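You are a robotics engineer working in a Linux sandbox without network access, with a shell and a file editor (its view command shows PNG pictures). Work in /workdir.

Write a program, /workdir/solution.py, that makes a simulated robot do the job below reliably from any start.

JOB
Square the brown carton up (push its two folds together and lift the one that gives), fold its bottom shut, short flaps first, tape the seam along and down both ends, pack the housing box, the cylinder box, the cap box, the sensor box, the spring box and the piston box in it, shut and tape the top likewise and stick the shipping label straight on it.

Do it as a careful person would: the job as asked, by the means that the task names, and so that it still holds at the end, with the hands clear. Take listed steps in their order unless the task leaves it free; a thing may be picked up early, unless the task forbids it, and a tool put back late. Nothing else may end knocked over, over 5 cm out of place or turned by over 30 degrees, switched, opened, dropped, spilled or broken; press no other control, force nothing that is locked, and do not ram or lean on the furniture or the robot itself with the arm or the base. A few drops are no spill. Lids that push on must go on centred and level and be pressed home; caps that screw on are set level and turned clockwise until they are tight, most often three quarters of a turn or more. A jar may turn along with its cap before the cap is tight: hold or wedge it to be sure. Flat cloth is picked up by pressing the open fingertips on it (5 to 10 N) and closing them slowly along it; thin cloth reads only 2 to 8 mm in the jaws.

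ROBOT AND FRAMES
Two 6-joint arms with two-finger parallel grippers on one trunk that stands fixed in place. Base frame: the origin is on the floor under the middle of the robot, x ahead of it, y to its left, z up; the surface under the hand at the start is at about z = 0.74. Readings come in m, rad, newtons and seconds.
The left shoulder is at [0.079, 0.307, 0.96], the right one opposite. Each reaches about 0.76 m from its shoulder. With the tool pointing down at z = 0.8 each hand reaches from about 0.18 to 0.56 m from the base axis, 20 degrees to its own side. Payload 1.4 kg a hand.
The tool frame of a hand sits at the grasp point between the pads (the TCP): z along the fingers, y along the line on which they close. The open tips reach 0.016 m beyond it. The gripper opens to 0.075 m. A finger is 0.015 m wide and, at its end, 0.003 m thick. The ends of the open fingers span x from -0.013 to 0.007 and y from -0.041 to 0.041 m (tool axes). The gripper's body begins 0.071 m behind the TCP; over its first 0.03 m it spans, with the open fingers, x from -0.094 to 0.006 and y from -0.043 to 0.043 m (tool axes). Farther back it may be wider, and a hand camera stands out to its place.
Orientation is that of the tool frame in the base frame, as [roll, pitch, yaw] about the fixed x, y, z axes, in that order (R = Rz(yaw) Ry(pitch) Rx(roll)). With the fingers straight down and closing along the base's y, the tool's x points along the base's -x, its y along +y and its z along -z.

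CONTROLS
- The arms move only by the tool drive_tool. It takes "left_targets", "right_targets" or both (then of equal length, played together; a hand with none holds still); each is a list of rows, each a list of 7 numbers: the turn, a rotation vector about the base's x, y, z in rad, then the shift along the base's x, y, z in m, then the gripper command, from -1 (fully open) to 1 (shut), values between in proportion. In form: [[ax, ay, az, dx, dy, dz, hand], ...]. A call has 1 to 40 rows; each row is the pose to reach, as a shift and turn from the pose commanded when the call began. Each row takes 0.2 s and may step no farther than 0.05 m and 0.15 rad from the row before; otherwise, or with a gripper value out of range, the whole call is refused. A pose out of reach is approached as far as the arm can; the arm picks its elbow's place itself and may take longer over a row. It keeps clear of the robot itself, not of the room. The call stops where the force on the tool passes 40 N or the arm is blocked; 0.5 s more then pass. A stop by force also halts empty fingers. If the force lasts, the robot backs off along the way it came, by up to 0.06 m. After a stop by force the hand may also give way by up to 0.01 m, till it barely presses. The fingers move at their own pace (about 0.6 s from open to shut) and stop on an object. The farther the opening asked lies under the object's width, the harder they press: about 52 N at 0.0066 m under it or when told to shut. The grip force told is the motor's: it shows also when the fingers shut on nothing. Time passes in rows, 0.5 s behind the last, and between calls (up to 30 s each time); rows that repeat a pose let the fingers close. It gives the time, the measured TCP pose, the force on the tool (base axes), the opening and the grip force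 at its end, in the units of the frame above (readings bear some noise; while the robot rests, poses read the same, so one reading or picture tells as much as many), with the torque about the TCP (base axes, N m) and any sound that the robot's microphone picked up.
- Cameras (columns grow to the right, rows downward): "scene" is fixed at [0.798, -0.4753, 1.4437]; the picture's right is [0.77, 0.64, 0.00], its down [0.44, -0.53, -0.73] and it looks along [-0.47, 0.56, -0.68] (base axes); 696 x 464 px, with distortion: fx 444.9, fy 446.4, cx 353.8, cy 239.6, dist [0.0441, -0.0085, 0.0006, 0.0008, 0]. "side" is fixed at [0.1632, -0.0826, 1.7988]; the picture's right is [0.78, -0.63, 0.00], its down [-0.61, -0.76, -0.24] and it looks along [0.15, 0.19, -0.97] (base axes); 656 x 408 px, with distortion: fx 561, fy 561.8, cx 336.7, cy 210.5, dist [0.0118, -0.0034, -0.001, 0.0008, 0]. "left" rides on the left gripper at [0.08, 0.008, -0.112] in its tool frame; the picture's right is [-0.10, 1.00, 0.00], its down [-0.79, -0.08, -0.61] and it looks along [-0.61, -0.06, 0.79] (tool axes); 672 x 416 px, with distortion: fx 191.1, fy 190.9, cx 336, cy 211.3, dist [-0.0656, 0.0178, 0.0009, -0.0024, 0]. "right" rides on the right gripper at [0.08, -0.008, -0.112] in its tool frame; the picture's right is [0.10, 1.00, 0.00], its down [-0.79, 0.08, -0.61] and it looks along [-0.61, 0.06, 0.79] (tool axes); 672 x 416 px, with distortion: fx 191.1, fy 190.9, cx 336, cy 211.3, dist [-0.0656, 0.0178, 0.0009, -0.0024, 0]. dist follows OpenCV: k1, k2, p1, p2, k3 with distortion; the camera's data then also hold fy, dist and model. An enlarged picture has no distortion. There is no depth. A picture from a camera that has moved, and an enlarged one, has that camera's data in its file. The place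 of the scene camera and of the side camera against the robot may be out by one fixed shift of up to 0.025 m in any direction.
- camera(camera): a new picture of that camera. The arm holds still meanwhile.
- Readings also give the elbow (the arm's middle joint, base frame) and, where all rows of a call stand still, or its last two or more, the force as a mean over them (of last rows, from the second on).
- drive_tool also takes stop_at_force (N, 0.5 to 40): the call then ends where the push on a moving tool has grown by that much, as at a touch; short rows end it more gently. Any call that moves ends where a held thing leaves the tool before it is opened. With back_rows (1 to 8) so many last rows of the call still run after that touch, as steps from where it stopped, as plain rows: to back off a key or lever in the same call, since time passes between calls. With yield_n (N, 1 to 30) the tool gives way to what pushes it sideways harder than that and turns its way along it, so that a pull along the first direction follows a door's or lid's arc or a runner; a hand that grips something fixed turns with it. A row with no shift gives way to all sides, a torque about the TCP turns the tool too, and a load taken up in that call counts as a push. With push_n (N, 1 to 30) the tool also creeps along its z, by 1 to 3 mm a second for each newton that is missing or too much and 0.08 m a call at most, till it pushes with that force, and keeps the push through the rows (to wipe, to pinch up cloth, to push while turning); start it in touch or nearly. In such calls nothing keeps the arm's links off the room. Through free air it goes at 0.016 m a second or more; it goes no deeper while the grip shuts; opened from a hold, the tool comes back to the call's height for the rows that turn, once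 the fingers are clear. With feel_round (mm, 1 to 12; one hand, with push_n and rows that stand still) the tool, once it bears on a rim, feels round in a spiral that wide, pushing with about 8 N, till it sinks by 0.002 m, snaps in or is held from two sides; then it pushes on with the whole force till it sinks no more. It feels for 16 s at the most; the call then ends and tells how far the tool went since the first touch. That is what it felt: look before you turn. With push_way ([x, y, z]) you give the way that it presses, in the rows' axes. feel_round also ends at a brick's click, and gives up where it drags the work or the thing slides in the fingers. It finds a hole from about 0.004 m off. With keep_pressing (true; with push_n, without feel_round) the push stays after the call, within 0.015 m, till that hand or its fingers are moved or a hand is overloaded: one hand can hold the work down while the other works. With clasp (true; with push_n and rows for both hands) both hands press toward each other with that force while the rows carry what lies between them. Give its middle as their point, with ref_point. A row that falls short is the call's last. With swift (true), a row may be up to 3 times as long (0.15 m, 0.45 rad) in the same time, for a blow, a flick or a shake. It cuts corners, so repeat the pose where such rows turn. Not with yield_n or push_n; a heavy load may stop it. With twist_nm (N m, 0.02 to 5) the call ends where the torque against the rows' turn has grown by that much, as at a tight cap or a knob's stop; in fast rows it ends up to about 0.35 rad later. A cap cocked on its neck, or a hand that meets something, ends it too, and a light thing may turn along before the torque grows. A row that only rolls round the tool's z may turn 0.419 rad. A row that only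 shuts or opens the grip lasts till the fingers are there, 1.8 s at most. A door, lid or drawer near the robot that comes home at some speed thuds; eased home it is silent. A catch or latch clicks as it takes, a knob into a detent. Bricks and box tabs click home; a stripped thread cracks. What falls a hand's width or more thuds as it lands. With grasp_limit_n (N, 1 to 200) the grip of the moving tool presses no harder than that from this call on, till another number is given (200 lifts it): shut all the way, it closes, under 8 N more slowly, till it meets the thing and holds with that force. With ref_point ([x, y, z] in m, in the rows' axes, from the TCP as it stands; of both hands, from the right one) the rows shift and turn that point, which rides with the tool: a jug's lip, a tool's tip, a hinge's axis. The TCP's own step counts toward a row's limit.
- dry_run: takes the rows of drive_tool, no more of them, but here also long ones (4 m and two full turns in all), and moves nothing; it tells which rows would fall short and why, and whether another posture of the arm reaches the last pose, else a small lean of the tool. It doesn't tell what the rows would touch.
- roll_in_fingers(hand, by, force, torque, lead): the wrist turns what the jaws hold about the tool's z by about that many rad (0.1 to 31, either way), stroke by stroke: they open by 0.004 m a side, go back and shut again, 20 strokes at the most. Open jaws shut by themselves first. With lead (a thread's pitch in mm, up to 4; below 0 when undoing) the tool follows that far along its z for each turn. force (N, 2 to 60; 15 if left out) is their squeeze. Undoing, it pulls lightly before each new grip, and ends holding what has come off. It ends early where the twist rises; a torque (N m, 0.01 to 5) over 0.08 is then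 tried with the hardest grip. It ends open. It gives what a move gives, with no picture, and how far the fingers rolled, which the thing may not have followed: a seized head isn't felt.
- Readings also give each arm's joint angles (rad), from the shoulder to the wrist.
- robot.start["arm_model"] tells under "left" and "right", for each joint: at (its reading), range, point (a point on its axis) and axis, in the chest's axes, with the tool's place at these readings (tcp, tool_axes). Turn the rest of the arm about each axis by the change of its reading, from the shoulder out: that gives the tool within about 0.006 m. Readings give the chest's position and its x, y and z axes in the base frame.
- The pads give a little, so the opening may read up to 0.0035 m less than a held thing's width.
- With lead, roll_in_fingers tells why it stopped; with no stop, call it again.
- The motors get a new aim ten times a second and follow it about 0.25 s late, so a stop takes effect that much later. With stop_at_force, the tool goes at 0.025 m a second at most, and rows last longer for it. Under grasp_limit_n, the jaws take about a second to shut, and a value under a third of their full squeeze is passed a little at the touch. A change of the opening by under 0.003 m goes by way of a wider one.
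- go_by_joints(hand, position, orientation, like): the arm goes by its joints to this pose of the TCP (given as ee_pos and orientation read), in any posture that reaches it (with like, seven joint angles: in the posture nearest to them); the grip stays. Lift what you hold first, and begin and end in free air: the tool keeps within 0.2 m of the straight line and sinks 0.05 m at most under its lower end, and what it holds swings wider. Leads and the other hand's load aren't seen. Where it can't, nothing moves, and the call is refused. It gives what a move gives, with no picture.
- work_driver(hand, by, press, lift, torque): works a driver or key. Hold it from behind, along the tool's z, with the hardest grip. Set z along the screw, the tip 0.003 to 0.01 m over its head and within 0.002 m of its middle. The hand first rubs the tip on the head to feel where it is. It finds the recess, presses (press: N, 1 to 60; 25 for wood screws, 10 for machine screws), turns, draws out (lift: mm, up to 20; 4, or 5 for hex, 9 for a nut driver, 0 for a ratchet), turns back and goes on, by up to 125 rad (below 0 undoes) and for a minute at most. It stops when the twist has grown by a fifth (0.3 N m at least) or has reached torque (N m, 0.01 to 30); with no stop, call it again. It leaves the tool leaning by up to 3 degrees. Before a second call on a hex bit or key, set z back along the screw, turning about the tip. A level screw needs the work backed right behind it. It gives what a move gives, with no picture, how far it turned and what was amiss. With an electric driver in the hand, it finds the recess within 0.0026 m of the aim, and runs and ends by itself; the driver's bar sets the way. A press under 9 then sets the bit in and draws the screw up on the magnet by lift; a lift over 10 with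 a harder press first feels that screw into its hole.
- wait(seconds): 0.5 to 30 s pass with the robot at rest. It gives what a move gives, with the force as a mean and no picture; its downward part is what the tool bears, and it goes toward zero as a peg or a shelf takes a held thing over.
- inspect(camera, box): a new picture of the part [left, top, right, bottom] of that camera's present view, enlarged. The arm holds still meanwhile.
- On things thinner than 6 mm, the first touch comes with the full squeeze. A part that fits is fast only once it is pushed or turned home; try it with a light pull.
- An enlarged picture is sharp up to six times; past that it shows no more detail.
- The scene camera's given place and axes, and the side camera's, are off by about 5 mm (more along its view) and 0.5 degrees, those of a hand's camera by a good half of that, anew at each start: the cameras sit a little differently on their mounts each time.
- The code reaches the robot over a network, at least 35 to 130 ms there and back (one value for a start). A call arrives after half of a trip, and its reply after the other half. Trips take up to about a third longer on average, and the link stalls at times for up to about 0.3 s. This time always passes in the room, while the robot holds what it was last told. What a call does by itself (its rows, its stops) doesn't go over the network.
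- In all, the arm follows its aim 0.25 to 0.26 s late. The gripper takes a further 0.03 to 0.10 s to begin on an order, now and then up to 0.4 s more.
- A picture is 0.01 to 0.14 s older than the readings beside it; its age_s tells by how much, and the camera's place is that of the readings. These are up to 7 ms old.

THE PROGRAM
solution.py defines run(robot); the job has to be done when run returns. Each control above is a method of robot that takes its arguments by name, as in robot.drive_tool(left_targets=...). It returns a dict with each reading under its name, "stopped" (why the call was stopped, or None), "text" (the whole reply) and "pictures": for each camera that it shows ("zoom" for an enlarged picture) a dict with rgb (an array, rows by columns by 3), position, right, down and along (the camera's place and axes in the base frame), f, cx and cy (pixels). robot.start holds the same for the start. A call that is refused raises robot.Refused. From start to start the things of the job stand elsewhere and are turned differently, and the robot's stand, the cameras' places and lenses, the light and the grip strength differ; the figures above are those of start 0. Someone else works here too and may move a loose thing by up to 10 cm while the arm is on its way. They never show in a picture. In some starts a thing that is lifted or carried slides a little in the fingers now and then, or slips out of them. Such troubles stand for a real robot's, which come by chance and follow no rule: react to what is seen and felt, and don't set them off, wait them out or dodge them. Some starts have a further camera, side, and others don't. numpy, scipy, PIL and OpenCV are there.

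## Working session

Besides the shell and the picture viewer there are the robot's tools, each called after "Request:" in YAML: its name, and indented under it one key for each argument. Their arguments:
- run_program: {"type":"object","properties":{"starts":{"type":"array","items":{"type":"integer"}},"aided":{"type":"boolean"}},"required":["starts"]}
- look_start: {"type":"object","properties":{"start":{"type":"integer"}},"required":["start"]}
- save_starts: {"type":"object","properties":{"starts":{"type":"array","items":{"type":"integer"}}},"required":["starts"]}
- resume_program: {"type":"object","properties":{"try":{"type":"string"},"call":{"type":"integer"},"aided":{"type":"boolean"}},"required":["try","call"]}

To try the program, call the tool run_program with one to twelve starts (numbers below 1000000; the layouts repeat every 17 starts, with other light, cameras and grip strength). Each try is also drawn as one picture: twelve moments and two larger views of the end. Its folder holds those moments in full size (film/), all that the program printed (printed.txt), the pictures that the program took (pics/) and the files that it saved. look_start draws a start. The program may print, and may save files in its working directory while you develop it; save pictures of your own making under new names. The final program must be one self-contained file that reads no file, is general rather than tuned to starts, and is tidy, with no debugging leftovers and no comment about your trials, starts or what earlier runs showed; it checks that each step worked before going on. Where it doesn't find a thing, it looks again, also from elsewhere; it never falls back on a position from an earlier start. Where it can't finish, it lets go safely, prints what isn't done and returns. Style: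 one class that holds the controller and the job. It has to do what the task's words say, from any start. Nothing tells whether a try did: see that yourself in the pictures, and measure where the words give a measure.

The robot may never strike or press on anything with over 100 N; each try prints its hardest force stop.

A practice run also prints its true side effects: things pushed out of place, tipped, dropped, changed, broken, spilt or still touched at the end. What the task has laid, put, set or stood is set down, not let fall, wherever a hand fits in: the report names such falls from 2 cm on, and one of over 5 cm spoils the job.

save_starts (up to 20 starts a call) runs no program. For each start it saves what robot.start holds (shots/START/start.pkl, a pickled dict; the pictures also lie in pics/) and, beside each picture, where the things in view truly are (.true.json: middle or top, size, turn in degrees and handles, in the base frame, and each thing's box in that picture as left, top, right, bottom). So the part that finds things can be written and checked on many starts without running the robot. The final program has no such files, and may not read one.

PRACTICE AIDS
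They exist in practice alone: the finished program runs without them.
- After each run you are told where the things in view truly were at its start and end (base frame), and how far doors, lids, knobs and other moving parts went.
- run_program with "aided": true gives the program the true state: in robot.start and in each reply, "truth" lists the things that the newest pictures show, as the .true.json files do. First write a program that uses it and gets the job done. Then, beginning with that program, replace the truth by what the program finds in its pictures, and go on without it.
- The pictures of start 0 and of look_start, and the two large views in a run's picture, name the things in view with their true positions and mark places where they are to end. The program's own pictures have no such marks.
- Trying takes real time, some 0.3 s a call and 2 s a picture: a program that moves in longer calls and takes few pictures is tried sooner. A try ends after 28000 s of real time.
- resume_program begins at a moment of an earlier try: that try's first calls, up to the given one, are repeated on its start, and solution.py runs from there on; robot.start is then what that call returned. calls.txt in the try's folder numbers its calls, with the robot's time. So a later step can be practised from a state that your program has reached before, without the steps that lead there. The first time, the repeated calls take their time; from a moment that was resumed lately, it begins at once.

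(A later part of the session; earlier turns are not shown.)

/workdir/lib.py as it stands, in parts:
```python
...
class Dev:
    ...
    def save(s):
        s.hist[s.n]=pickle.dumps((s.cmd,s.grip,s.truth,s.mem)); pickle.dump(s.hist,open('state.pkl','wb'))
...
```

View /workdir/v/a.png

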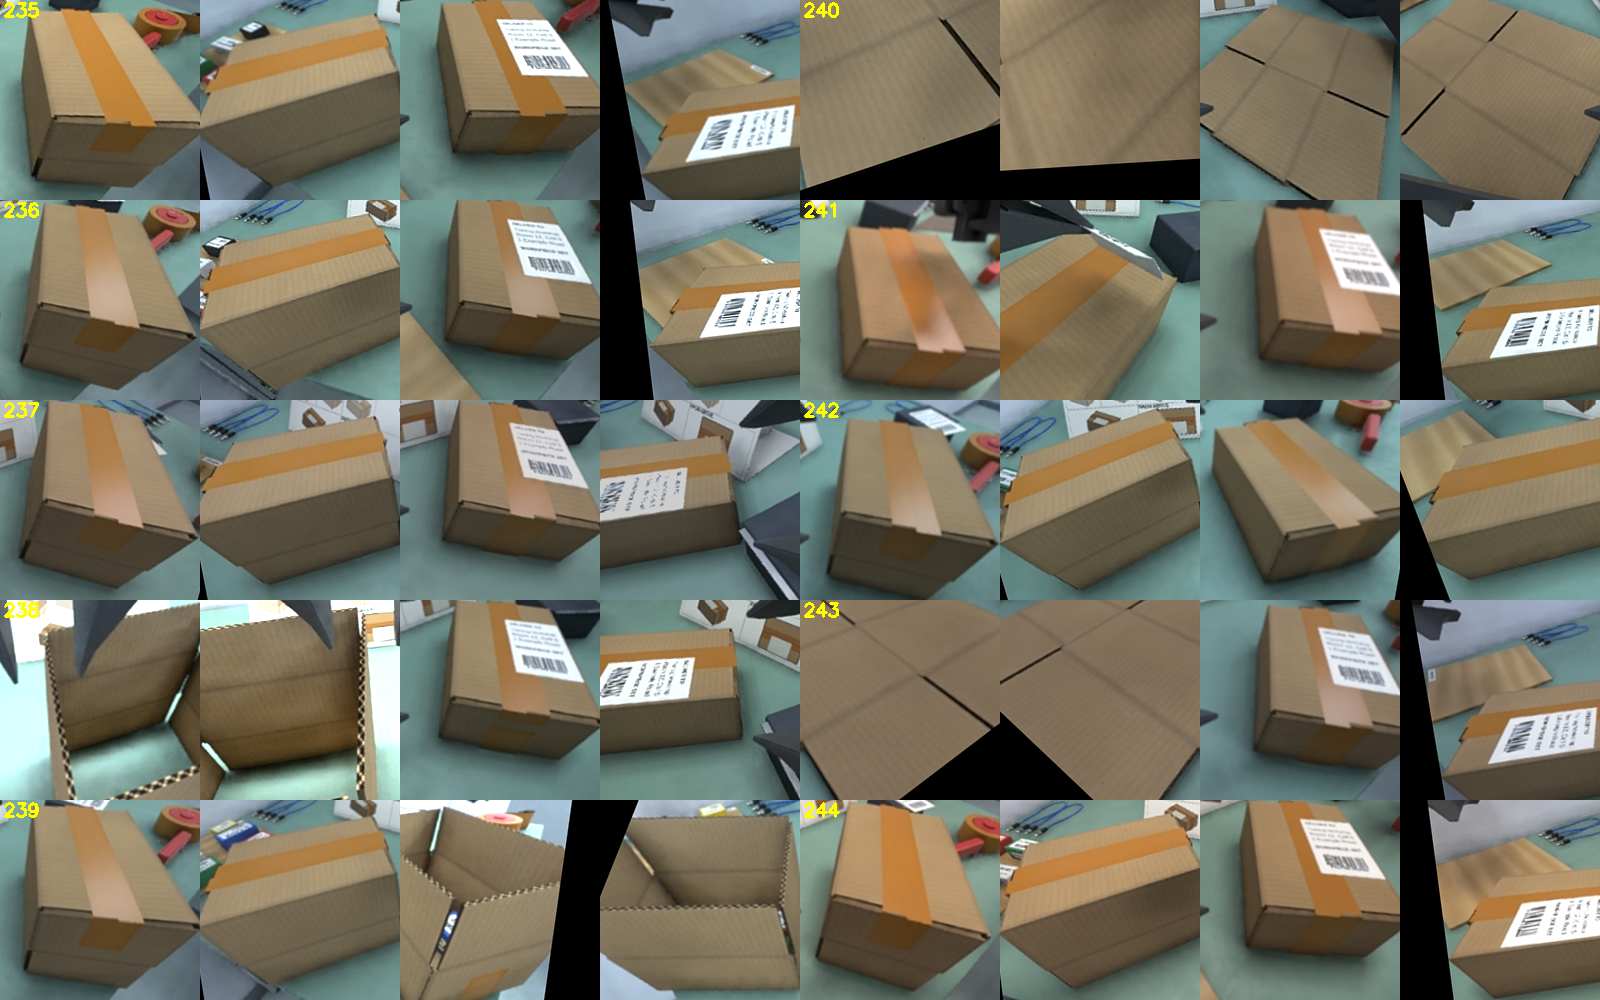

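```bash
cd /workdir; cat runs/117_start239/printed.txt | tail -30; echo ----; cat runs/117_start242/printed.txt | tail; grep -n "def " src/h_carton.py | head -80
```

```text
Trouble: stopped in row 18 (left hand): the held thing left the tool; the commanded pose is now the measured one
Trouble: the sensor is not where it was
Trouble: the sensor is not where it was
Trouble: the sensor is not where it was
Trouble: the sensor is not where it was
Not done: pack the sensor box, pack the spring box, pack the piston box, fold the short top flaps, shut and tape the top, lay the label on, press the label down
----
Trouble: the label does not hang in the fingers as it should
Trouble: the label's end no longer sticks out of the feeder
Trouble: the label's end no longer sticks out of the feeder
Trouble: the label's end no longer sticks out of the feeder
Trouble: the label's end no longer sticks out of the feeder
Not done: lay the label on, press the label down
4:    def refind(self, views, model, guess, spread, screens, widely):
14:    def fit_carton(self, views, carton, widely):
15:        def shaped(x):
24:    def merit(self, views, carton, share):
30:    def see(self):
52:    def update(self, name, views, widely=False):
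61:    def approach(self, step):
63:        def room(hand):
70:    def steps_for(self, recipe, site, without=("carton",)):
76:    def begin(self, recipe, *changes):
91:    def perform(self, recipe, *changes):
96:    def site_for(self, recipes, enough):
105:    def fingertip(self, hand):
109:    def span(self):
112:    def square_up(self):
146:    def stand_up(self):
152:    def splay(self):
158:    def tuck_bottom(self):
169:    def lay_down(self):
174:    def turn_upright(self):
179:    def tow(self, recipes, liked, reserved=()):
187:    def make_room(self, recipes, liked, reserved=(), anyway=False):
192:    def tuck_top(self):
200:    def locate(self, name):
212:    def take(self, name, recipe):
238:    def set_down(self, name, place, steps):
247:    def true_grasp(self, hand, parts, grasp):
251:        def changed(x):
254:        def model(x):
263:    def gun_grasp(self):
266:    def handy_place(self, place):
268:        def room(there):
273:    def fetch_gun(self):
292:    def seal(self, end):
318:    def room_for_gun(self):
323:    def tape(self):
345:    def tape_profile(self, views):
361:    def put_gun_back(self):
378:    def pack(self, name):
400:    def take_label(self):
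411:    def lay_label(self):
422:        def model(x):
436:    def press_label(self):
```

```bash
cd /workdir; cat src/g_survey.py; cat src/i_job.py
```

```text
    # ------------------------------------------------------------ survey

    def survey(self):
        """Finds the things, and from many views of them the errors of the arms and cameras."""
        for camera, picture in self.cameras.items():
            self.develop(camera, picture)
        self.carton, self.places = None, {}
        views = self.look_round(OVER_MIDDLE + OVER_SIDE)
        for hand in HANDS:
            self.find_mount(hand, [view for view in views if view["camera"] == hand])
        for middle in patches(mosaic(views, "card", 0.01), 0.24, self.haunt("carton"), 1):
            found = (self.find("carton", [view], np.linalg.norm(FLOOR - middle, axis=2) < 0.3, 0.72)[0]
                     for view in best_views(views, vec(*middle, TABLE), 0.22, 8))
            self.places.update(islice((("carton", place) for place in found if place is not None), 1))
        if not self.places:
            raise RuntimeError("the flat carton was not found")
        self.calibrate(views)
        for swing in (None, -0.7, -1.2, 0.3):
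            if swing and len(self.places) < len(SOUGHT):
                self.map_table(views)
                views += self.look_round([(swing, 0.1, 1.6, 1.3, 1.57, 0)])
            for name in SOUGHT:
                if name not in self.places and (place := self.find(name, views, self.haunt(name))[0]) is not None:
                    self.places[name] = place
        if len(self.places) < len(SOUGHT):
            raise RuntimeError("not found: " + ", ".join(name for name in SOUGHT if name not in self.places))
        self.calibrate(views)
        for view in views:
            if view["camera"] == "side" and view["share"] < 0.5:
                self.cameras.pop("side", None)
        self.map_table(views)
        self.gun_place = self.handy_place(self.places["gun"])
        self.done.add("survey")

    def look_round(self, postures):
        """Views from the fixed cameras, and from the idle hands in those of the postures that have room."""
        views, idle = [], [hand for hand in HANDS if not self.busy(hand)]
        self.park(*idle[:-1])
        for hand in reversed(idle):
            for posture in postures:
                aim = self.aim_at(hand, posture)._replace(opening=WIDE)
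                own, other = self.body(hand, aim), self.body(OTHER[hand], self.aims[OTHER[hand]])
                if self.clearance(own, other, STAND) > -0.01 and gap(own.hand, planes(self.obstacles())) > 0.015:
                    self.travel(hand, aim)
                    views.append(self.look(hand))
            self.park(hand)
        return views + [self.look(camera) for camera in self.cameras if camera not in HANDS]

    def find_mount(self, hand, views):
        """Sets the place of a hand's camera by the last 60 pixels of each open finger, dark in all its views."""
        view, errors = views[0], self.errors[hand]
        grey = np.median([each["rgb"].mean(2) for each in views], 0)
        pos, rot = self.true_pose(hand, view["read"])
        tips = pos + np.array([FINGERTIP, FINGERTIP * (1, -1, 1)]) @ rot.T
        seen = []
        for pixel in project(view, tips):
            patch = cv2.resize(cv2.getRectSubPix(grey, (41, 41), pixel.tolist()), None, fx=8, fy=8)
            blobs = cv2.connectedComponents(np.uint8(patch < np.percentile(patch, (2, 60)).mean()))[1]
            topmost = np.argwhere(blobs == blobs.flat[patch.argmin()])[:60 * 8 ** 2]
            seen.append(pixel + (topmost.mean(0)[::-1] + 0.5) / 8 - 20.5)

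        def residuals(shift):
            pose = self.camera_pose(view, np.r_[errors[:6], shift, errors[9:]])
            return np.r_[(project(view, tips, pose) - seen).ravel() / 0.3, shift / 0.004]

        errors[6:9] = least_squares(residuals, np.zeros(3), np.full(3, 1e-4))

    def calibrate(self, views):
        """Takes in one view after another, refining the cameras' errors and the things' places together."""
        doubts = {**{name: ARM_DOUBT if name in HANDS else CAMERA_DOUBT for name in self.errors},
                  **{name: PLACE_DOUBT for name in self.places}, "view": VIEW_DOUBT}
        ends = np.cumsum([len(doubt) for doubt in doubts.values()])
        slots = {name: slice(end - len(doubts[name]), end) for name, end in zip(doubts, ends)}
        state = np.concatenate([*self.errors.values(), *self.places.values(), np.zeros(6)])
        prior = np.diag(np.concatenate(list(doubts.values())) ** 2)
        covariance = prior.copy()
        reaches = (0.015, 0.008, 0.004) if len(self.places) > 1 else (0.05, 0.04, 0.025, 0.012, 0.006)

        def model(x):
            return [part for name in self.places for part in THINGS[name].model(*x[slots[name]])]

        def pose_of(x):
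            pos, rot = self.camera_pose(view, x[slots[view["camera"]]])
            return pos + x[-6:-3], from_rotvec(x[-3:]) @ rot

        for view in views:
            state[-6:], covariance[-6:], covariance[:, -6:] = 0, prior[-6:], prior[:, -6:]
            if view["camera"] not in HANDS:
                view["pose"], parts = view["given"], model(state)
                seen = search([view], lambda *by: [part._replace(pos=part.pos + by) for part in parts], ZERO[:2],
                              0.054, [0])[0]
                state[slots[view["camera"]]] = np.r_[-seen[1:], ZERO]
            x, narrowed, view["share"] = fit([view], model, state, covariance, reaches, pose_of=pose_of)
            view["maps"].clear()
            if view["share"] > 0.5:
                state, covariance = x, (narrowed + narrowed.T) / 2
        self.places = {name: state[slots[name]] for name in self.places}
        self.carton = flat_carton(*self.places["carton"])
        self.errors = {name: state[slots[name]] for name in self.errors}
        for view in views:
            view["pose"] = self.camera_pose(view, self.errors[view["camera"]])

    def haunt(self, name, anywhere=False):
        """The region of FLOOR in which to seek a thing; boxes are on the board, unless they may be `anywhere`."""
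        left, right = (np.linalg.norm(FLOOR - SHOULDER[hand][:2], axis=2) for hand in HANDS)
        region = left < 0.62 if name in BOXES and anywhere else np.minimum(left, right) < 0.7
        if "board" in self.places and not anywhere:
            region &= footprint(board_parts(*self.places["board"])) == (name in BOXES)
        return region & ~footprint(self.obstacles([name, "board"])[1:])

    def map_table(self, views):
        """Maps how far each spot is from the rim of the table, and from walls and tall things."""
        def square(size):
            return np.ones((size, size), np.uint8)

        bare = cv2.medianBlur((mosaic(views, "table", 0) > 0.5).astype(np.uint8), 5)
        top = cv2.morphologyEx(bare | footprint(self.obstacles()[1:], 0.01), cv2.MORPH_CLOSE, square(13))
        top = cv2.morphologyEx(top, cv2.MORPH_OPEN, square(5))
        ray = FLOOR / (np.linalg.norm(FLOOR, axis=2, keepdims=True) + 1e-9)
        nearer = sum(on_floor(top, FLOOR * share) for share in np.linspace(0, 1, 40)) > 0
        farther = sum(on_floor(top, FLOOR + ray * step) for step in np.linspace(0, 0.8, 40)) > 0
        round_robot = (FLOOR[..., 0] < 0.3) & (np.abs(FLOOR[..., 1]) < np.where(top.any(0), 0.47, 0.43))
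        round_gun = footprint(self.obstacles(set(THINGS) - {"gun"})[1:], 0.04)
        room = top | farther & ~nearer | round_robot | round_gun
        room = cv2.dilate(cv2.morphologyEx(room, cv2.MORPH_CLOSE, square(5)), square(3))
        self.table, self.room = depth_within(top), depth_within(room)
    # ------------------------------------------------------------ the job

    def undone(self):
        """The stages that are still to do, by how the carton was last seen: words and action."""
        done, carton = self.done, self.carton or Carton(ZERO)
        turned, long_flaps_bent = carton.lower > 0, max(carton.upper[1::2]) > 12
        return [(words, action) for words, action, finished in (
            ("find the things", self.survey, "survey" in done),
            ("square the carton up", self.square_up, carton.corner > 58 or not carton.lying),
            ("stand it on end", self.stand_up, turned or not carton.lying),
            ("fold the short bottom flaps", self.tuck_bottom, turned or long_flaps_bent or min(carton.upper[::2]) > 80),
            ("shut and tape the bottom", partial(self.seal, "bottom"), "bottom" in done),
            ("lay the carton down", self.lay_down, turned),
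            ("turn it upright", self.turn_upright, turned and not carton.lying),
            *((f"pack the {name} box", partial(self.pack, name), name in done) for name in BOXES),
            ("fold the short top flaps", self.tuck_top, turned and (long_flaps_bent or min(carton.upper[::2]) > 50)),
            ("shut and tape the top", partial(self.seal, "top"), "top" in done),
            ("lay the label on", self.lay_label, "laid" in done),
            ("press the label down", self.press_label, "pressed" in done)) if not finished]

    def let_go(self):
        """Takes the force off both hands and draws them back; they keep only what they carry."""
        eased, back = {}, {}
        for hand, aim in self.aims.items():
            here = Aim(*self.true_pose(hand), aim.opening, load=aim.load)
            if aim.load.name and (self.opening(hand) > 0.012 or aim.load.name == "label"):
                eased[hand], back[hand] = here, shifted(here, np.clip(1.0 - here.pos[2], 0.02, 0.12) * Z)
            else:
                self.lost_at = here.pos if aim.load.name else self.lost_at
                opening = min(self.opening(hand) + 0.008, WIDE) if aim.opening == 0 else aim.opening
                eased[hand] = here._replace(opening=opening, load=NO_LOAD)
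                back[hand] = shifted(eased[hand], 0.015 * Z - 0.05 * here.rot[:, 2])
            if min(self.margins([Step(**{hand: back[hand]})], STAND)) < -0.012:
                back[hand] = eased[hand]
        self.move(Step(**eased, pace=0.01, hold=3), Step(**back, pace=0.01))

    def recover(self):
        """After trouble: frees the hands, puts the gun back and looks at the carton anew."""
        self.let_go()
        if self.aims["right"].load.name == "gun":
            self.put_gun_back()
        self.park(*HANDS)
        if "survey" in self.done:
            self.see()

    def attempt(self, action):
        """Tells whether an action went through without trouble."""
        try:
            action()
        except (RuntimeError, self.robot.Refused) as trouble:
            print("Trouble:", trouble)
            self.retries += 1
            return False
        return True

    def work(self):
        tries, sound = Counter(), True
        while sound and (stages := self.undone()) and tries[stages[0][0]] < TRIES:
            words, action = stages[0]
            self.retries = tries[words]
            tries[words] += 1
            sound = any(self.attempt(each) for each in (action, self.recover, self.recover, self.recover))
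        if not sound:
            self.attempt(self.let_go)
        if self.aims["left"].load.name:
            self.attempt(partial(self.set_down, *self.taken))
        self.attempt(partial(self.park, *HANDS))
        if self.undone():
            print("Not done:", ", ".join(words for words, _ in self.undone()))


def run(robot):
    Packer(robot).work()
```

```bash
cd /workdir; sed -n 1,105p src/h_carton.py; echo ...; sed -n 175,262p src/h_carton.py; echo ...; sed -n 378,460p src/h_carton.py
```

```text
    # ------------------------------------------------------------ working on the carton

    def refind(self, views, model, guess, spread, screens, widely):
        """Fits a model that begins with x, y and yaw, seeking it round about if need be: numbers and share."""
        found = [fit(views, model, guess, spread, screens=screens)[::2]]
        middle = np.mean([part.pos for part in model(guess)], 0)
        for view in best_views(views, middle, 0.15, 2) if widely and found[0][1] < 0.72 else ():
            for _, *place in search([view], lambda *site: model(np.r_[site, guess[3:]]), guess[:2], 0.14,
                                    guess[2] + np.arange(-48, 49, 8), screens, 0.01)[:3]:
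                found.append(fit(views, model, np.r_[place, guess[3:]], spread, screens=screens)[::2])
        return max(found, key=lambda result: result[1] + 0.12 * (result is found[0]))

    def fit_carton(self, views, carton, widely):
        def shaped(x):
            return carton._replace(site=x[:3], corner=x[3], upper=x[4:])

        spread = np.r_[PLACE_DOUBT, 0.5 if carton.lower or carton.corner < 5 else 8,
                       np.where(np.abs(carton.upper) < 10, 2, 12)]
        x, share = self.refind(views, lambda x: shaped(x).parts(), np.r_[carton.site, carton.corner, carton.upper],
                               spread, self.obstacles(["carton", "board"])[1:], widely)
        return shaped(x), share

    def merit(self, views, carton, share):
        """How well a state of the carton explains the views: by its outline, what it covers and its inner edges."""
        parts, others = carton.parts(), self.obstacles(["carton"])[1:]
        return share + sum(cover(view, parts, others, self.carton.centre()) / 0.02
                           + inner_edges(view, parts, others) / 330 for view in views)

    def see(self):
        """Looks at the carton with all cameras: it is in one of the `outcomes`, and in the first if held down."""
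        self.outcomes = self.outcomes or (self.carton,)
        states = self.outcomes[:1] if self.aims["left"].force.any() else self.outcomes
        self.carton = states[0]
        x, y, height = self.carton.centre()
        site, idle = vec(x, y, self.carton.site[2]), [hand for hand in HANDS if not self.busy(hand)]
        self.approach(*at_site(site, self.steps_for(watching(height, site[2], idle), site, ())))
        views = self.watch(states[0].centre(), 0.27) + [self.look(hand) for hand in idle]
        for widely in (False, True):
            carton, share = max((self.fit_carton(views, state, widely) for state in states),
                                key=lambda seen: self.merit(views, *seen))
            if share > 0.72:
                break
        if share < 0.5:
            raise RuntimeError("the carton is not as it should be")
        self.carton, self.outcomes = carton, ()
        for name in ("gun", "board"):
            if name in self.places:
                self.update(name, views)
        return views

    def update(self, name, views, widely=False):
        """Corrects a thing's place by the views; tells whether they show it."""
        place, share = max((self.refind(views, lambda x: THINGS[name].model(*x), self.places[name] + (0, 0, by),
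                                        PLACE_DOUBT, self.obstacles([name, "board"])[1:], widely)
                            for by in ((0, 90) if name in BLOCKS else (0,))), key=lambda found: found[1])
        if share > 0.65:
            self.places[name] = place
        return share > 0.65

    def approach(self, step):
        """Takes the hands to a step, first the one that would be in the other's way."""
        def room(hand):
            other = OTHER[hand]
            return self.clearance(self.body(hand, getattr(step, hand)), self.body(other, self.aims[other]), STAND)

        for hand in sorted(aims_of(step), key=room, reverse=True):
            self.travel(hand, getattr(step, hand))

    def steps_for(self, recipe, site, without=("carton",)):
        plan = self.plan([recipe], site, without)
        if plan.margin < -0.02:
            raise RuntimeError("there is no room to work")
        return plan.steps[0]

    def begin(self, recipe, *changes):
        """Goes to a recipe's first step, checks from there where the carton is, and gives the steps at that site.

        Each of the `changes` tells how the carton may be after them.
        """
        steps = self.steps_for(recipe, self.carton.site)
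        self.park(*set(HANDS) - set(aims_of(steps[0])))
        self.approach(at_site(self.carton.site, steps)[0])
        views = self.watch(self.carton.centre(), 0.27) + [self.look(hand) for hand in aims_of(steps[0])]
        seen, share = self.fit_carton(views, self.carton, False)
        if share < 0.45 or np.linalg.norm(seen.centre() - self.carton.centre()) > 0.015:
            raise RuntimeError("the carton has moved")
        self.carton, self.outcomes = seen, (*(seen._replace(**change) for change in changes), seen)
        return at_site(seen.site, steps)

    def perform(self, recipe, *changes):
        """Goes through a recipe and looks what has come of it."""
        self.move(*self.begin(recipe, *changes))
        self.see()

    def site_for(self, recipes, enough):
        """A better site for these recipes than the carton's own, or None if that has room enough."""
        here = min(self.plan(recipes, self.carton.site).margin,
                   *self.footing(rim_balls(self.carton), planes(self.obstacles(["carton"])), self.carton.site))
        if here > enough:
            return None
        there = self.plan(recipes, self.carton.site, roaming=self.carton)
        return there.site if there.margin > here + 0.005 else None

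    def fingertip(self, hand):
...
        self.make_room([ROLL_OVER], TAPING_SITE)
        site = self.carton.site - OFF_MIDDLE * heading(self.carton.site[2] + 90)
        self.perform(ROLL_OVER, {"site": site, "lying": False})

    def tow(self, recipes, liked, reserved=()):
        """Drags the carton to where these recipes have most room, by its far flap if that stands upright."""
        centre, friction = self.carton.centre()[2], 0.3 + 0.25 * len(self.done & set(BOXES))
        hold = clasping(centre * Z) if self.carton.lying or max(self.carton.upper[1::2]) > 12 else towing(centre)
        site = self.plan([*recipes, hold], liked, roaming=self.carton, reserved=reserved).site
        if not alike(site, self.carton.site):
            self.perform(carrying(hold, hold, seen_from(self.carton.site, site), friction), {"site": site})

    def make_room(self, recipes, liked, reserved=(), anyway=False):
        """Tows the carton if the recipes lack room where it is."""
        if anyway or self.plan(recipes, self.carton.site).margin < -0.01:
            self.tow(recipes, liked, reserved)

    def tuck_top(self):
        tuck = tucking(TABLE + FACE, 124)
        self.tow([tuck], TUCKING_SITE)
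        self.splay()
        self.perform(tuck, *({"upper": (right, 0, left, 0)} for right, left in ((65, 65), (65, 15), (15, 65))))

    # ------------------------------------------------------------ taking things up

    def locate(self, name):
        """Looks all over the table for a thing that is not where it was; gives its name as it now stands, or None."""
        stances = [stance for stance in THINGS if stance.startswith(name)]
        self.places = {other: place for other, place in self.places.items() if other not in stances}
        views = self.look_round(OVER_MIDDLE + OVER_SIDE)
        place, merit, stance = max(((*self.find(stance, views, self.haunt(name, True), 0.55), stance)
                                    for stance in stances), key=lambda found: found[1])
        if merit < 0.27:
            return None
        self.places[stance] = place
        return stance

    def take(self, name, recipe):
        """Takes up a thing by a recipe in the frame of its place, after a look from just above it."""
        for _ in range(4):
            if name not in self.places:
                raise RuntimeError(f"the {name} is not where it was")
            place = self.places[name]
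            turns = (0, 180) if name in BLOCKS else (0,)
            plan = min((self.plan([recipe], place + (0, 0, by), [name, "board"]) for by in turns),
                       key=lambda plan: np.linalg.norm(plan.costs))
            if plan.margin < -0.03:
                del self.places[name]
                raise RuntimeError(f"the {name} is out of reach")
            self.places[name], steps = plan.site, plan.steps[0]
            self.approach(at_site(plan.site, steps)[0])
            views = self.watch(vec(*place[:2], TABLE), 0.27) + [self.look(hand) for hand in aims_of(steps[0])]
            if not (self.update(name, views, True) or any(self.update(name, [view]) for view in views[::-1])):
                del self.places[name]
            elif alike(self.places[name], plan.site):
                self.update(name, views[-1:])
                off_board = np.any(np.abs(seen_from(self.places["board"], self.places[name])[:2]) > BOARD_SIZE / 2)
                steps = at_site(self.places[name], steps, (TABLE - BOARD_TOP) * (name in BLOCKS and off_board))
                self.taken = name, self.places[name], steps
                self.move(*steps)
                return self.places.pop(name)
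        raise RuntimeError(f"the {name} does not lie still")

    def set_down(self, name, place, steps):
        """Lays a held thing at a place, going back through the steps that take it up there."""
        above, beside, down, low, high = steps
        self.approach(high)
        self.move(low._replace(pace=0.012), down._replace(pace=0.004, hold=1, grips=None))
        self.places[name] = place
        self.move(beside._replace(hold=3), above)
        self.update(name, [self.look(hand) for hand in aims_of(above)], True)

    def true_grasp(self, hand, parts, grasp):
        """How a hand truly holds a thing with these parts, as its own camera shows, or None if it does not."""
        views, (pos, rot) = [self.look(hand)], self.true_pose(hand)

        def changed(x):
            return grasp[0] + x[:3], from_rotvec(x[3:]) @ grasp[1]

        def model(x):
            axes = rot @ changed(x)[1].T
            return [part._replace(pos=pos - axes @ changed(x)[0], rot=axes) for part in parts]

        found = [fit(views, model, np.r_[along, np.zeros(5)], (0.008, 0.001, 0.004, 0.015, 0.06, 0.015))[::2]
                 for along in np.linspace(-0.08, 0.08, 9)]
        x, share = max(found, key=lambda result: result[1] - 0.1 * (abs(result[0][0]) > 0.012))
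        return changed(x) if share > 0.3 else None

...
    def pack(self, name):
        if not self.busy("left"):
            stance = name if name in self.places else self.locate(name)
            if stance is None and np.linalg.norm((self.lost_at - self.carton.centre())[:2]) < END:
                self.done.add(name)
                return
            if stance in FALLEN:
                yaw = self.take(stance, laying(stance))[2] + 90 * stance.endswith("end")
                self.places[name] = vec(*self.aims["left"].pos[:2], yaw)
            self.make_room([stowing(box) for box in BOXES if box not in self.done], PACKING_SITE,
                           anyway=not (self.done & set(BOXES) or self.retries))
            self.park("right")
            self.take(name, taking_box(name))
        self.approach(at_site(self.carton.site, self.steps_for(stowing(name), self.carton.site))[0])
        grasp = self.true_grasp("left", box_parts(name, 0, 0, 0), box_grasp(name))
        slid = grasp[0] - box_grasp(name)[0] if grasp else ZERO
        if abs(slid[0]) > 0.012 or not (grasp or self.retries):
            self.set_down(*self.taken)
            raise RuntimeError(f"the {name} box does not sit in the hand as it should")
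        self.move(*self.begin(stowing(name, slid)))
        self.done.add(name)

    def take_label(self):
        if "label" not in self.places and not self.locate("label"):
            raise RuntimeError("the label is not to be seen")
        if self.taken[0] == "label" and seen_from(self.taken[1], self.places["label"])[0] > 0.008:
            raise RuntimeError("the label's end no longer sticks out of the feeder")
        self.pinch = max(PINCHES, key=lambda pinch: min(
            self.plan([taking_label(pinch)], self.places["label"], ["label", "board"]).margin, 0)
            + 0.1 * min(self.plan([labelling(pinch)], self.carton.site).margin, 0))
        self.make_room([labelling(self.pinch)], TAPING_SITE)
        self.places["label"] = self.take("label", taking_label(self.pinch))

    def lay_label(self):
        self.park("left")
        if not self.busy("right"):
            self.take_label()
        site = self.carton.site
        above, *steps = self.steps_for(labelling(self.pinch), site)
        self.approach(*at_site(site, [above]))
        views = self.see() + [self.look("right")]
        if not alike(site, self.carton.site):
            raise RuntimeError("the carton has moved")

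        def model(x):
            return label_parts(LABEL_SPOT + vec(0.016, 0, x[3]), x[4], *x[:3] + self.pinch.turned)

        doubt = (0.01, 0.01, 10, 0.004, 4)
        hanging = fit(views, model, np.r_[site, CARTON_TOP + 0.079, 46], doubt)[0]
        share = max(fit([view], model, hanging, doubt, [0.004])[2] for view in views)
        if share < 0.4:
            if self.update("label", self.watch(vec(*self.taken[1][:2], TABLE), 0.27) + views[-1:], True):
                self.aims["right"] = self.aims["right"]._replace(load=NO_LOAD)
            raise RuntimeError("the label does not hang in the fingers as it should")
        self.park("left")
        self.move(*at_site(self.carton.site, at_site(seen_from(hanging[:3], site), steps)))
        self.done.add("laid")

    def press_label(self):
        views, site = self.see(), self.carton.site + self.pinch.turned
        place, share = self.refind(views, lambda x: label_parts(CARTON_TOP * Z, 0, *x),
                                   site + turn(Z, site[2]) @ LABEL_SPOT, PLACE_DOUBT, (), True)
        if share < 0.5:
            raise RuntimeError("the label is not on the carton")
        steps = at_site(place, self.steps_for(dabbing(), place))
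        self.park("left")
        self.approach(steps[0])
        self.move(*steps)
        self.done.add("pressed")
```

```bash
cd /workdir; grep -n "def taking_label" -B22 -A32 src/e_moves.py; grep -n "def find" -A32 src/f_core.py; grep -n "OVER_MIDDLE\|OVER_SIDE" src/d_aims.py; ls runs/117_start239/pics | tail -60; tail -20 runs/117_start239/calls.txt
```

```text
520-
521-
522-LABEL_SPOT = vec(0, -0.036, 0)
523-CARTON_TOP = TABLE + 2 * FACE
524-
525-# Ways to hold the label: the side on which the hand's camera is, the hand's skew in the plane of its pads,
526-# and by how much the label is turned against the carton.
527-Pinch = namedtuple("Pinch", "side skew turned")
528-PINCHES = [Pinch(-1, 0, ZERO), Pinch(-1, 12, ZERO), Pinch(1, -50, vec(0, 0, 180))]
529-
530-
531-def label_load(pinch):
532-    balls = np.array([(x, 0, z, 0.02) for x in (-0.025, 0.025) for z in (0.05, 0.1)])
533-    return Load("label", placed(balls, ZERO, turn(Y, -pinch.side * pinch.skew)), 0, ZERO)
534-
535-
536-def on_label(middle, pinch, back=0.0, up=0.0, opening=0, load=NO_LOAD):
537-    """The right hand at the free end of a label that lies with its middle at this point."""
538-    rot = turn(Y, 35) @ turn(Z, pinch.skew) @ frame(X, x=pinch.side * Y)
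539-    return touching(middle + vec(-0.043 - back, 0, up), rot, opening, load=load)
540-
541-
542:def taking_label(pinch):
543-    """Pinches the end that sticks out of the feeder and peels the label off."""
544-    at = partial(on_label, (TABLE + FEEDER_HEIGHT) * Z, pinch)
545-    return Recipe(lambda: [
546-        Step(right=at(0.05, 0.06, 0.035)), Step(right=at(0.025, 0.01, 0.035), pace=0.015),
547-        Step(right=at(0, -0.001, 0.035), pace=0.005, exact=True), Step(right=at(0, 0.002), hold=4),
548-        Step(right=at(0.01, 0.02), pace=0.005), Step(right=at(0.04, 0.11, load=label_load(pinch)), pace=0.01)], [])
549-
550-
551-def labelling(pinch):
552-    """Lays the label on a long flap, its hanging end first, and draws the fingers out from under it."""
553-    at = partial(on_label, LABEL_SPOT + CARTON_TOP * Z, pinch)
554-    return Recipe(lambda: at_site(pinch.turned, [
555-        Step(right=at(-0.03, 0.11, load=label_load(pinch))), Step(right=at(-0.03, 0.085), pace=0.01, exact=True),
556-        *(Step(right=at(0.1 * cos(angle) - 0.1, 0.1 * sin(angle)), pace=0.005) for angle in (45, 30, 18, 6)),
557-        Step(right=at(0, 0.008, 0.012), hold=3), Step(right=at(0.028, 0.007, 0.012), pace=0.003),
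558-        Step(right=at(0.04, 0.06, 0.012))]), [])
559-
560-
561-def dabbing():
562-    """The fingertips press the label down spot by spot, in the frame of its place."""
563-    def steps(along):
564-        def at(x, opening, up, force=0):
565-            return touching(vec(x, 0, CARTON_TOP + up), leaning(along, 0, -X), opening, -force * Z)
566-
567-        return [Step(right=at(-0.045, 0.054, 0.06)), *(
568-            step for opening, way in ((0.054, 1), (0.018, -1)) for x in np.linspace(-0.046, 0.046, 6)[::way]
569-            for step in (Step(right=at(x, opening, 0.008)), Step(right=at(x, opening, 0, 8), pace=0.008, hold=2),
570-                         Step(right=at(x, opening, 0.008), pace=0.012, hold=1))), Step(right=at(-0.045, 0.018, 0.06))]
571-
572-    return Recipe(steps, [(-25, 0, 25)])
573-
574-
359:    def find(self, name, views, region, least=0.45):
360-        """Seeks a thing within a region of FLOOR: its place, or None, and how well the views bear it out."""
361-        thing, others = THINGS[name], self.obstacles([name, "board"])
362-        best, merit = None, 0
363-        for middle in patches(mosaic(views, thing.colour, thing.height) * region, thing.width, region, thing.patches):
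364-            near = best_views(views, vec(*middle, TABLE + thing.height), 0.02 + 0.7 * thing.width, 5)
365-            for view in near[:3]:
366-                rough = search([view], thing.model, middle, 0.015 + thing.width / 3, thing.yaws, others[1:],
367-                               0.004 + thing.width / 30, thing.hub)
368-                for _, *guess in rough[rough[:, 0] > max(merit, 0.15)][:2]:
369-                    place, _, share = fit([view], lambda x: thing.model(*x), guess, PLACE_DOUBT,
370-                                          (0.012, 0.007, 0.004), others[1:])
371-                    if share > least and gap(np.array([[*place[:2], TABLE + 0.02, 0.015]]), planes(others)) > 0:
372-                        support = share * np.mean([search([each], thing.model, place[:2], 0.008, place[2:], others[1:],
373-                                                          0.004)[0, 0] for each in near])
374-                        best, merit = (place, support) if support > merit else (best, merit)
375-        for view in views:
376-            view["maps"].clear()
377-        return best, merit
114:OVER_MIDDLE = [(0.9, 0.45, 1.3, 1.3, 1.57, 0.9), (1.0, 0.5, 1.4, 1.3, 2.2, 0.3), (0.8, 0.5, 1.3, 1.2, 1.7, -1.5),
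116:OVER_SIDE = [(-0.2, 0.0, 1.75, 1.35, 1.57, 0.1), (-0.2, -0.1, 1.9, 1.3, 1.7, 1.7), (0.2, -0.2, 2.5, 0.5, 2.3, -1.0)]
480_left.json
480_left.png
483_left.json
483_left.png
485_scene.json
485_scene.png
486_side.json
486_side.png
490_zoom.json
490_zoom.png
491_zoom.json
491_zoom.png
492_left.json
492_left.png
493_right.json
493_right.png
497_right.json
497_right.png
499_right.json
499_right.png
501_right.json
501_right.png
504_right.json
504_right.png
506_right.json
506_right.png
508_right.json
508_right.png
511_right.json
511_right.png
514_right.json
514_right.png
517_left.json
517_left.png
519_left.json
519_left.png
521_left.json
521_left.png
524_left.json
524_left.png
526_left.json
526_left.png
528_left.json
528_left.png
530_left.json
530_left.png
533_left.json
533_left.png
536_scene.json
536_scene.png
537_side.json
537_side.png
541_zoom.json
541_zoom.png
542_zoom.json
542_zoom.png
543_left.json
543_left.png
544_right.json
544_right.png
476 1444.9 s camera
477 1449.2 s drive_tool
478 1449.2 s camera
479 1453.1 s drive_tool
480 1453.1 s camera
481 1461.8 s drive_tool
482 1462.6 s drive_tool
483 1462.6 s camera
484 1469.1 s drive_tool
485 1469.1 s camera
486 1469.2 s camera
487 1473.7 s drive_tool
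488 1479.3 s drive_tool
489 1485.6 s drive_tool
490 1485.6 s inspect
491 1485.7 s inspect
492 1485.8 s camera
493 1485.9 s camera
494 1492.2 s drive_tool
495 1498.5 s drive_tool
```

```bash
cd /workdir; python3 -c "
from PIL import Image, ImageDraw
import glob
d='runs/117_start239/pics/'
n='497_right 499_right 501_right 504_right 506_right 517_left 519_left 521_left 524_left 526_left 528_left 530_left 533_left 536_scene 537_side'.split()
M=Image.new('RGB',(4*500,4*320))
for i,k in enumerate(n):
    im=Image.open(d+k+'.png').convert('RGB').resize((500,320)); ImageDraw.Draw(im).text((3,3),k,fill='yellow'); M.paste(im,(i%4*500,i//4*320))
M.save('v/a.png')
"; sed -n 110,118p src/d_aims.py; grep -n "def mosaic" -A22 src/c_vision.py; grep -n "def patches" -A16 src/c_vision.py; grep -n "def best_views" -A16 src/c_vision.py; grep -n "^THINGS" -B6 -A16 src/*.py
```

```text
STAND = planes([BEAM, POLE, BEAM._replace(shape=block(-0.13, 0.146, -0.46, 0.46, 0.6, 0.85))])
TABLE_TOP = Part(block(-1, 2, -2, 2, 0, TABLE - 0.02), np.zeros(3), np.eye(3), "")
EASE = 0.012
PARKED = vec(-0.25, -0.1, 1.9, 1.34, 1.57, -0.25)
OVER_MIDDLE = [(0.9, 0.45, 1.3, 1.3, 1.57, 0.9), (1.0, 0.5, 1.4, 1.3, 2.2, 0.3), (0.8, 0.5, 1.3, 1.2, 1.7, -1.5),
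               (-0.2, -0.4, 2.7, 0.0, 0.8, -0.7), (0.5, 0.2, 2.3, -0.2, 0.9, 1.0), (-0.1, 0.4, 2.0, 1.2, 1.1, 0.8)]
OVER_SIDE = [(-0.2, 0.0, 1.75, 1.35, 1.57, 0.1), (-0.2, -0.1, 1.9, 1.3, 1.7, 1.7), (0.2, -0.2, 2.5, 0.5, 2.3, -1.0)]

# How far the readings may be out. An arm: its joints' zeros, its camera's mount and its own mount.
417:def mosaic(views, colour, height):
418-    """For each cell of FLOOR, how much it looks like the colour at this height above the table."""
419-    like = sum(from_above(view, likeness(view, colour) * view["free"], TABLE + height) for view in views)
420-    return like / (sum(from_above(view, view["free"], TABLE + height) for view in views) + 0.3)
421-
422-
423-def patches(cover, width, region, count):
424-    """The middles of the clearest patches of about this width within a region of FLOOR."""
425-    blur = width / CELL / 3
426-    cover = (cv2.GaussianBlur(cover, (0, 0), blur) - 0.9 * cv2.GaussianBlur(cover, (0, 0), 2 * blur)) * region
427-    middles = []
428-    while len(middles) < count and cover.max() > 0.03:
429-        middles.append(FLOOR[np.unravel_index(cover.argmax(), cover.shape)])
430-        cover[np.linalg.norm(FLOOR - middles[-1], axis=2) < width] = 0
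431-    return middles
432-
433-
434-def best_views(views, point, radius, count):
435-    """The views that show most of a disc round the point, largest and from highest up."""
436-    def worth(view):
437-        ring = project(view, [point + radius * heading(angle) for angle in range(0, 360, 30)])
438-        sight = view["pose"][0] - point
439-        return sample(view["free"], ring).mean() ** 4 * view["focal"][0] * sight[2] ** 2 / np.linalg.norm(sight) ** 3
423:def patches(cover, width, region, count):
424-    """The middles of the clearest patches of about this width within a region of FLOOR."""
425-    blur = width / CELL / 3
426-    cover = (cv2.GaussianBlur(cover, (0, 0), blur) - 0.9 * cv2.GaussianBlur(cover, (0, 0), 2 * blur)) * region
427-    middles = []
428-    while len(middles) < count and cover.max() > 0.03:
429-        middles.append(FLOOR[np.unravel_index(cover.argmax(), cover.shape)])
430-        cover[np.linalg.norm(FLOOR - middles[-1], axis=2) < width] = 0
431-    return middles
432-
433-
434-def best_views(views, point, radius, count):
435-    """The views that show most of a disc round the point, largest and from highest up."""
436-    def worth(view):
437-        ring = project(view, [point + radius * heading(angle) for angle in range(0, 360, 30)])
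438-        sight = view["pose"][0] - point
439-        return sample(view["free"], ring).mean() ** 4 * view["focal"][0] * sight[2] ** 2 / np.linalg.norm(sight) ** 3
434:def best_views(views, point, radius, count):
435-    """The views that show most of a disc round the point, largest and from highest up."""
436-    def worth(view):
437-        ring = project(view, [point + radius * heading(angle) for angle in range(0, 360, 30)])
438-        sight = view["pose"][0] - point
439-        return sample(view["free"], ring).mean() ** 4 * view["focal"][0] * sight[2] ** 2 / np.linalg.norm(sight) ** 3
440-
441-    return sorted(views, key=worth, reverse=True)[:count]
442-
443-
444-def footprint(parts, margin=0.0):
445-    """The cells of FLOOR under the parts."""
446-    cells = np.zeros(FLOOR.shape[:2], np.uint8)
447-    for part in parts:
448-        corners = ((part.shape.starts @ part.rot.T + part.pos)[:, :2] - FLOOR[0, 0]) / CELL
449-        cv2.fillConvexPoly(cells, cv2.convexHull(np.round(corners[:, ::-1]).astype(np.int32)), 1)
450-    size = 2 * round(margin / CELL) + 1
src/c_vision.py-144-    return [label, label._replace(shape=FEEDER, colour="")]
src/c_vision.py-145-
src/c_vision.py-146-
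src/c_vision.py-147-# A thing's model by x, y and yaw; the colour, width and height of the patch that it shows; how many
src/c_vision.py-148-# such patches are worth a closer look; the yaws to try; and where the patch lies in the frame of the thing's place.
src/c_vision.py-149-Thing = namedtuple("Thing", "model colour width height patches yaws hub", defaults=[ZERO])
src/c_vision.py:150:THINGS = {"carton": Thing(flat_parts, "card", 0.24, 0.01, 1, range(-180, 0, 6)),
src/c_vision.py-151-          "board": Thing(board_parts, "card", 0.22, 0.008, 3, range(-180, 0, 6)),
src/c_vision.py-152-          **{name: Thing(partial(box_parts, name), colour, 0.05, 0.01 + size[2] / 2, 4, range(-180, 0, 12))
src/c_vision.py-153-             for name, (colour, size) in sorted(BLOCKS.items(), key=lambda item: item[1][0] == "white")},
src/c_vision.py-154-          **{name: Thing(partial(gun_parts, name), "red", 0.16 if roll else 0.09, 0.053, 2, range(-180, 180, 4),
src/c_vision.py-155-                         ZERO if roll else HUB) for name, (roll, _) in GUN_STANCES.items()},
src/c_vision.py-156-          "label": Thing(feeder_parts, "paper", 0.08, FEEDER_HEIGHT, 4, range(-110, 70, 10))}
src/c_vision.py-157-SOUGHT = [name for name in THINGS if " on " not in name]
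src/c_vision.py-158-
src/c_vision.py-159-
src/c_vision.py-160-# ---------------------------------------------------------------- seeing
src/c_vision.py-161-
src/c_vision.py-162-# Hue, its tolerance and the least and greatest saturation, in the plane of log(R/G) and log(B/G).
src/c_vision.py-163-HUES = {"card": (-56, 16, 0.17, 9), "tape": (-58, 13, 0.52, 9), "red": (-3, 22, 0.33, 9),
src/c_vision.py-164-        "green": (-143, 28, 0.33, 9), "blue": (116, 28, 0.28, 9), "yellow": (-84, 13, 0.38, 9),
src/c_vision.py-165-        "table": (-162, 35, 0.11, 0.4)}
src/c_vision.py-166-TABLE_TONE = vec(-0.21, -0.07, 0)
```

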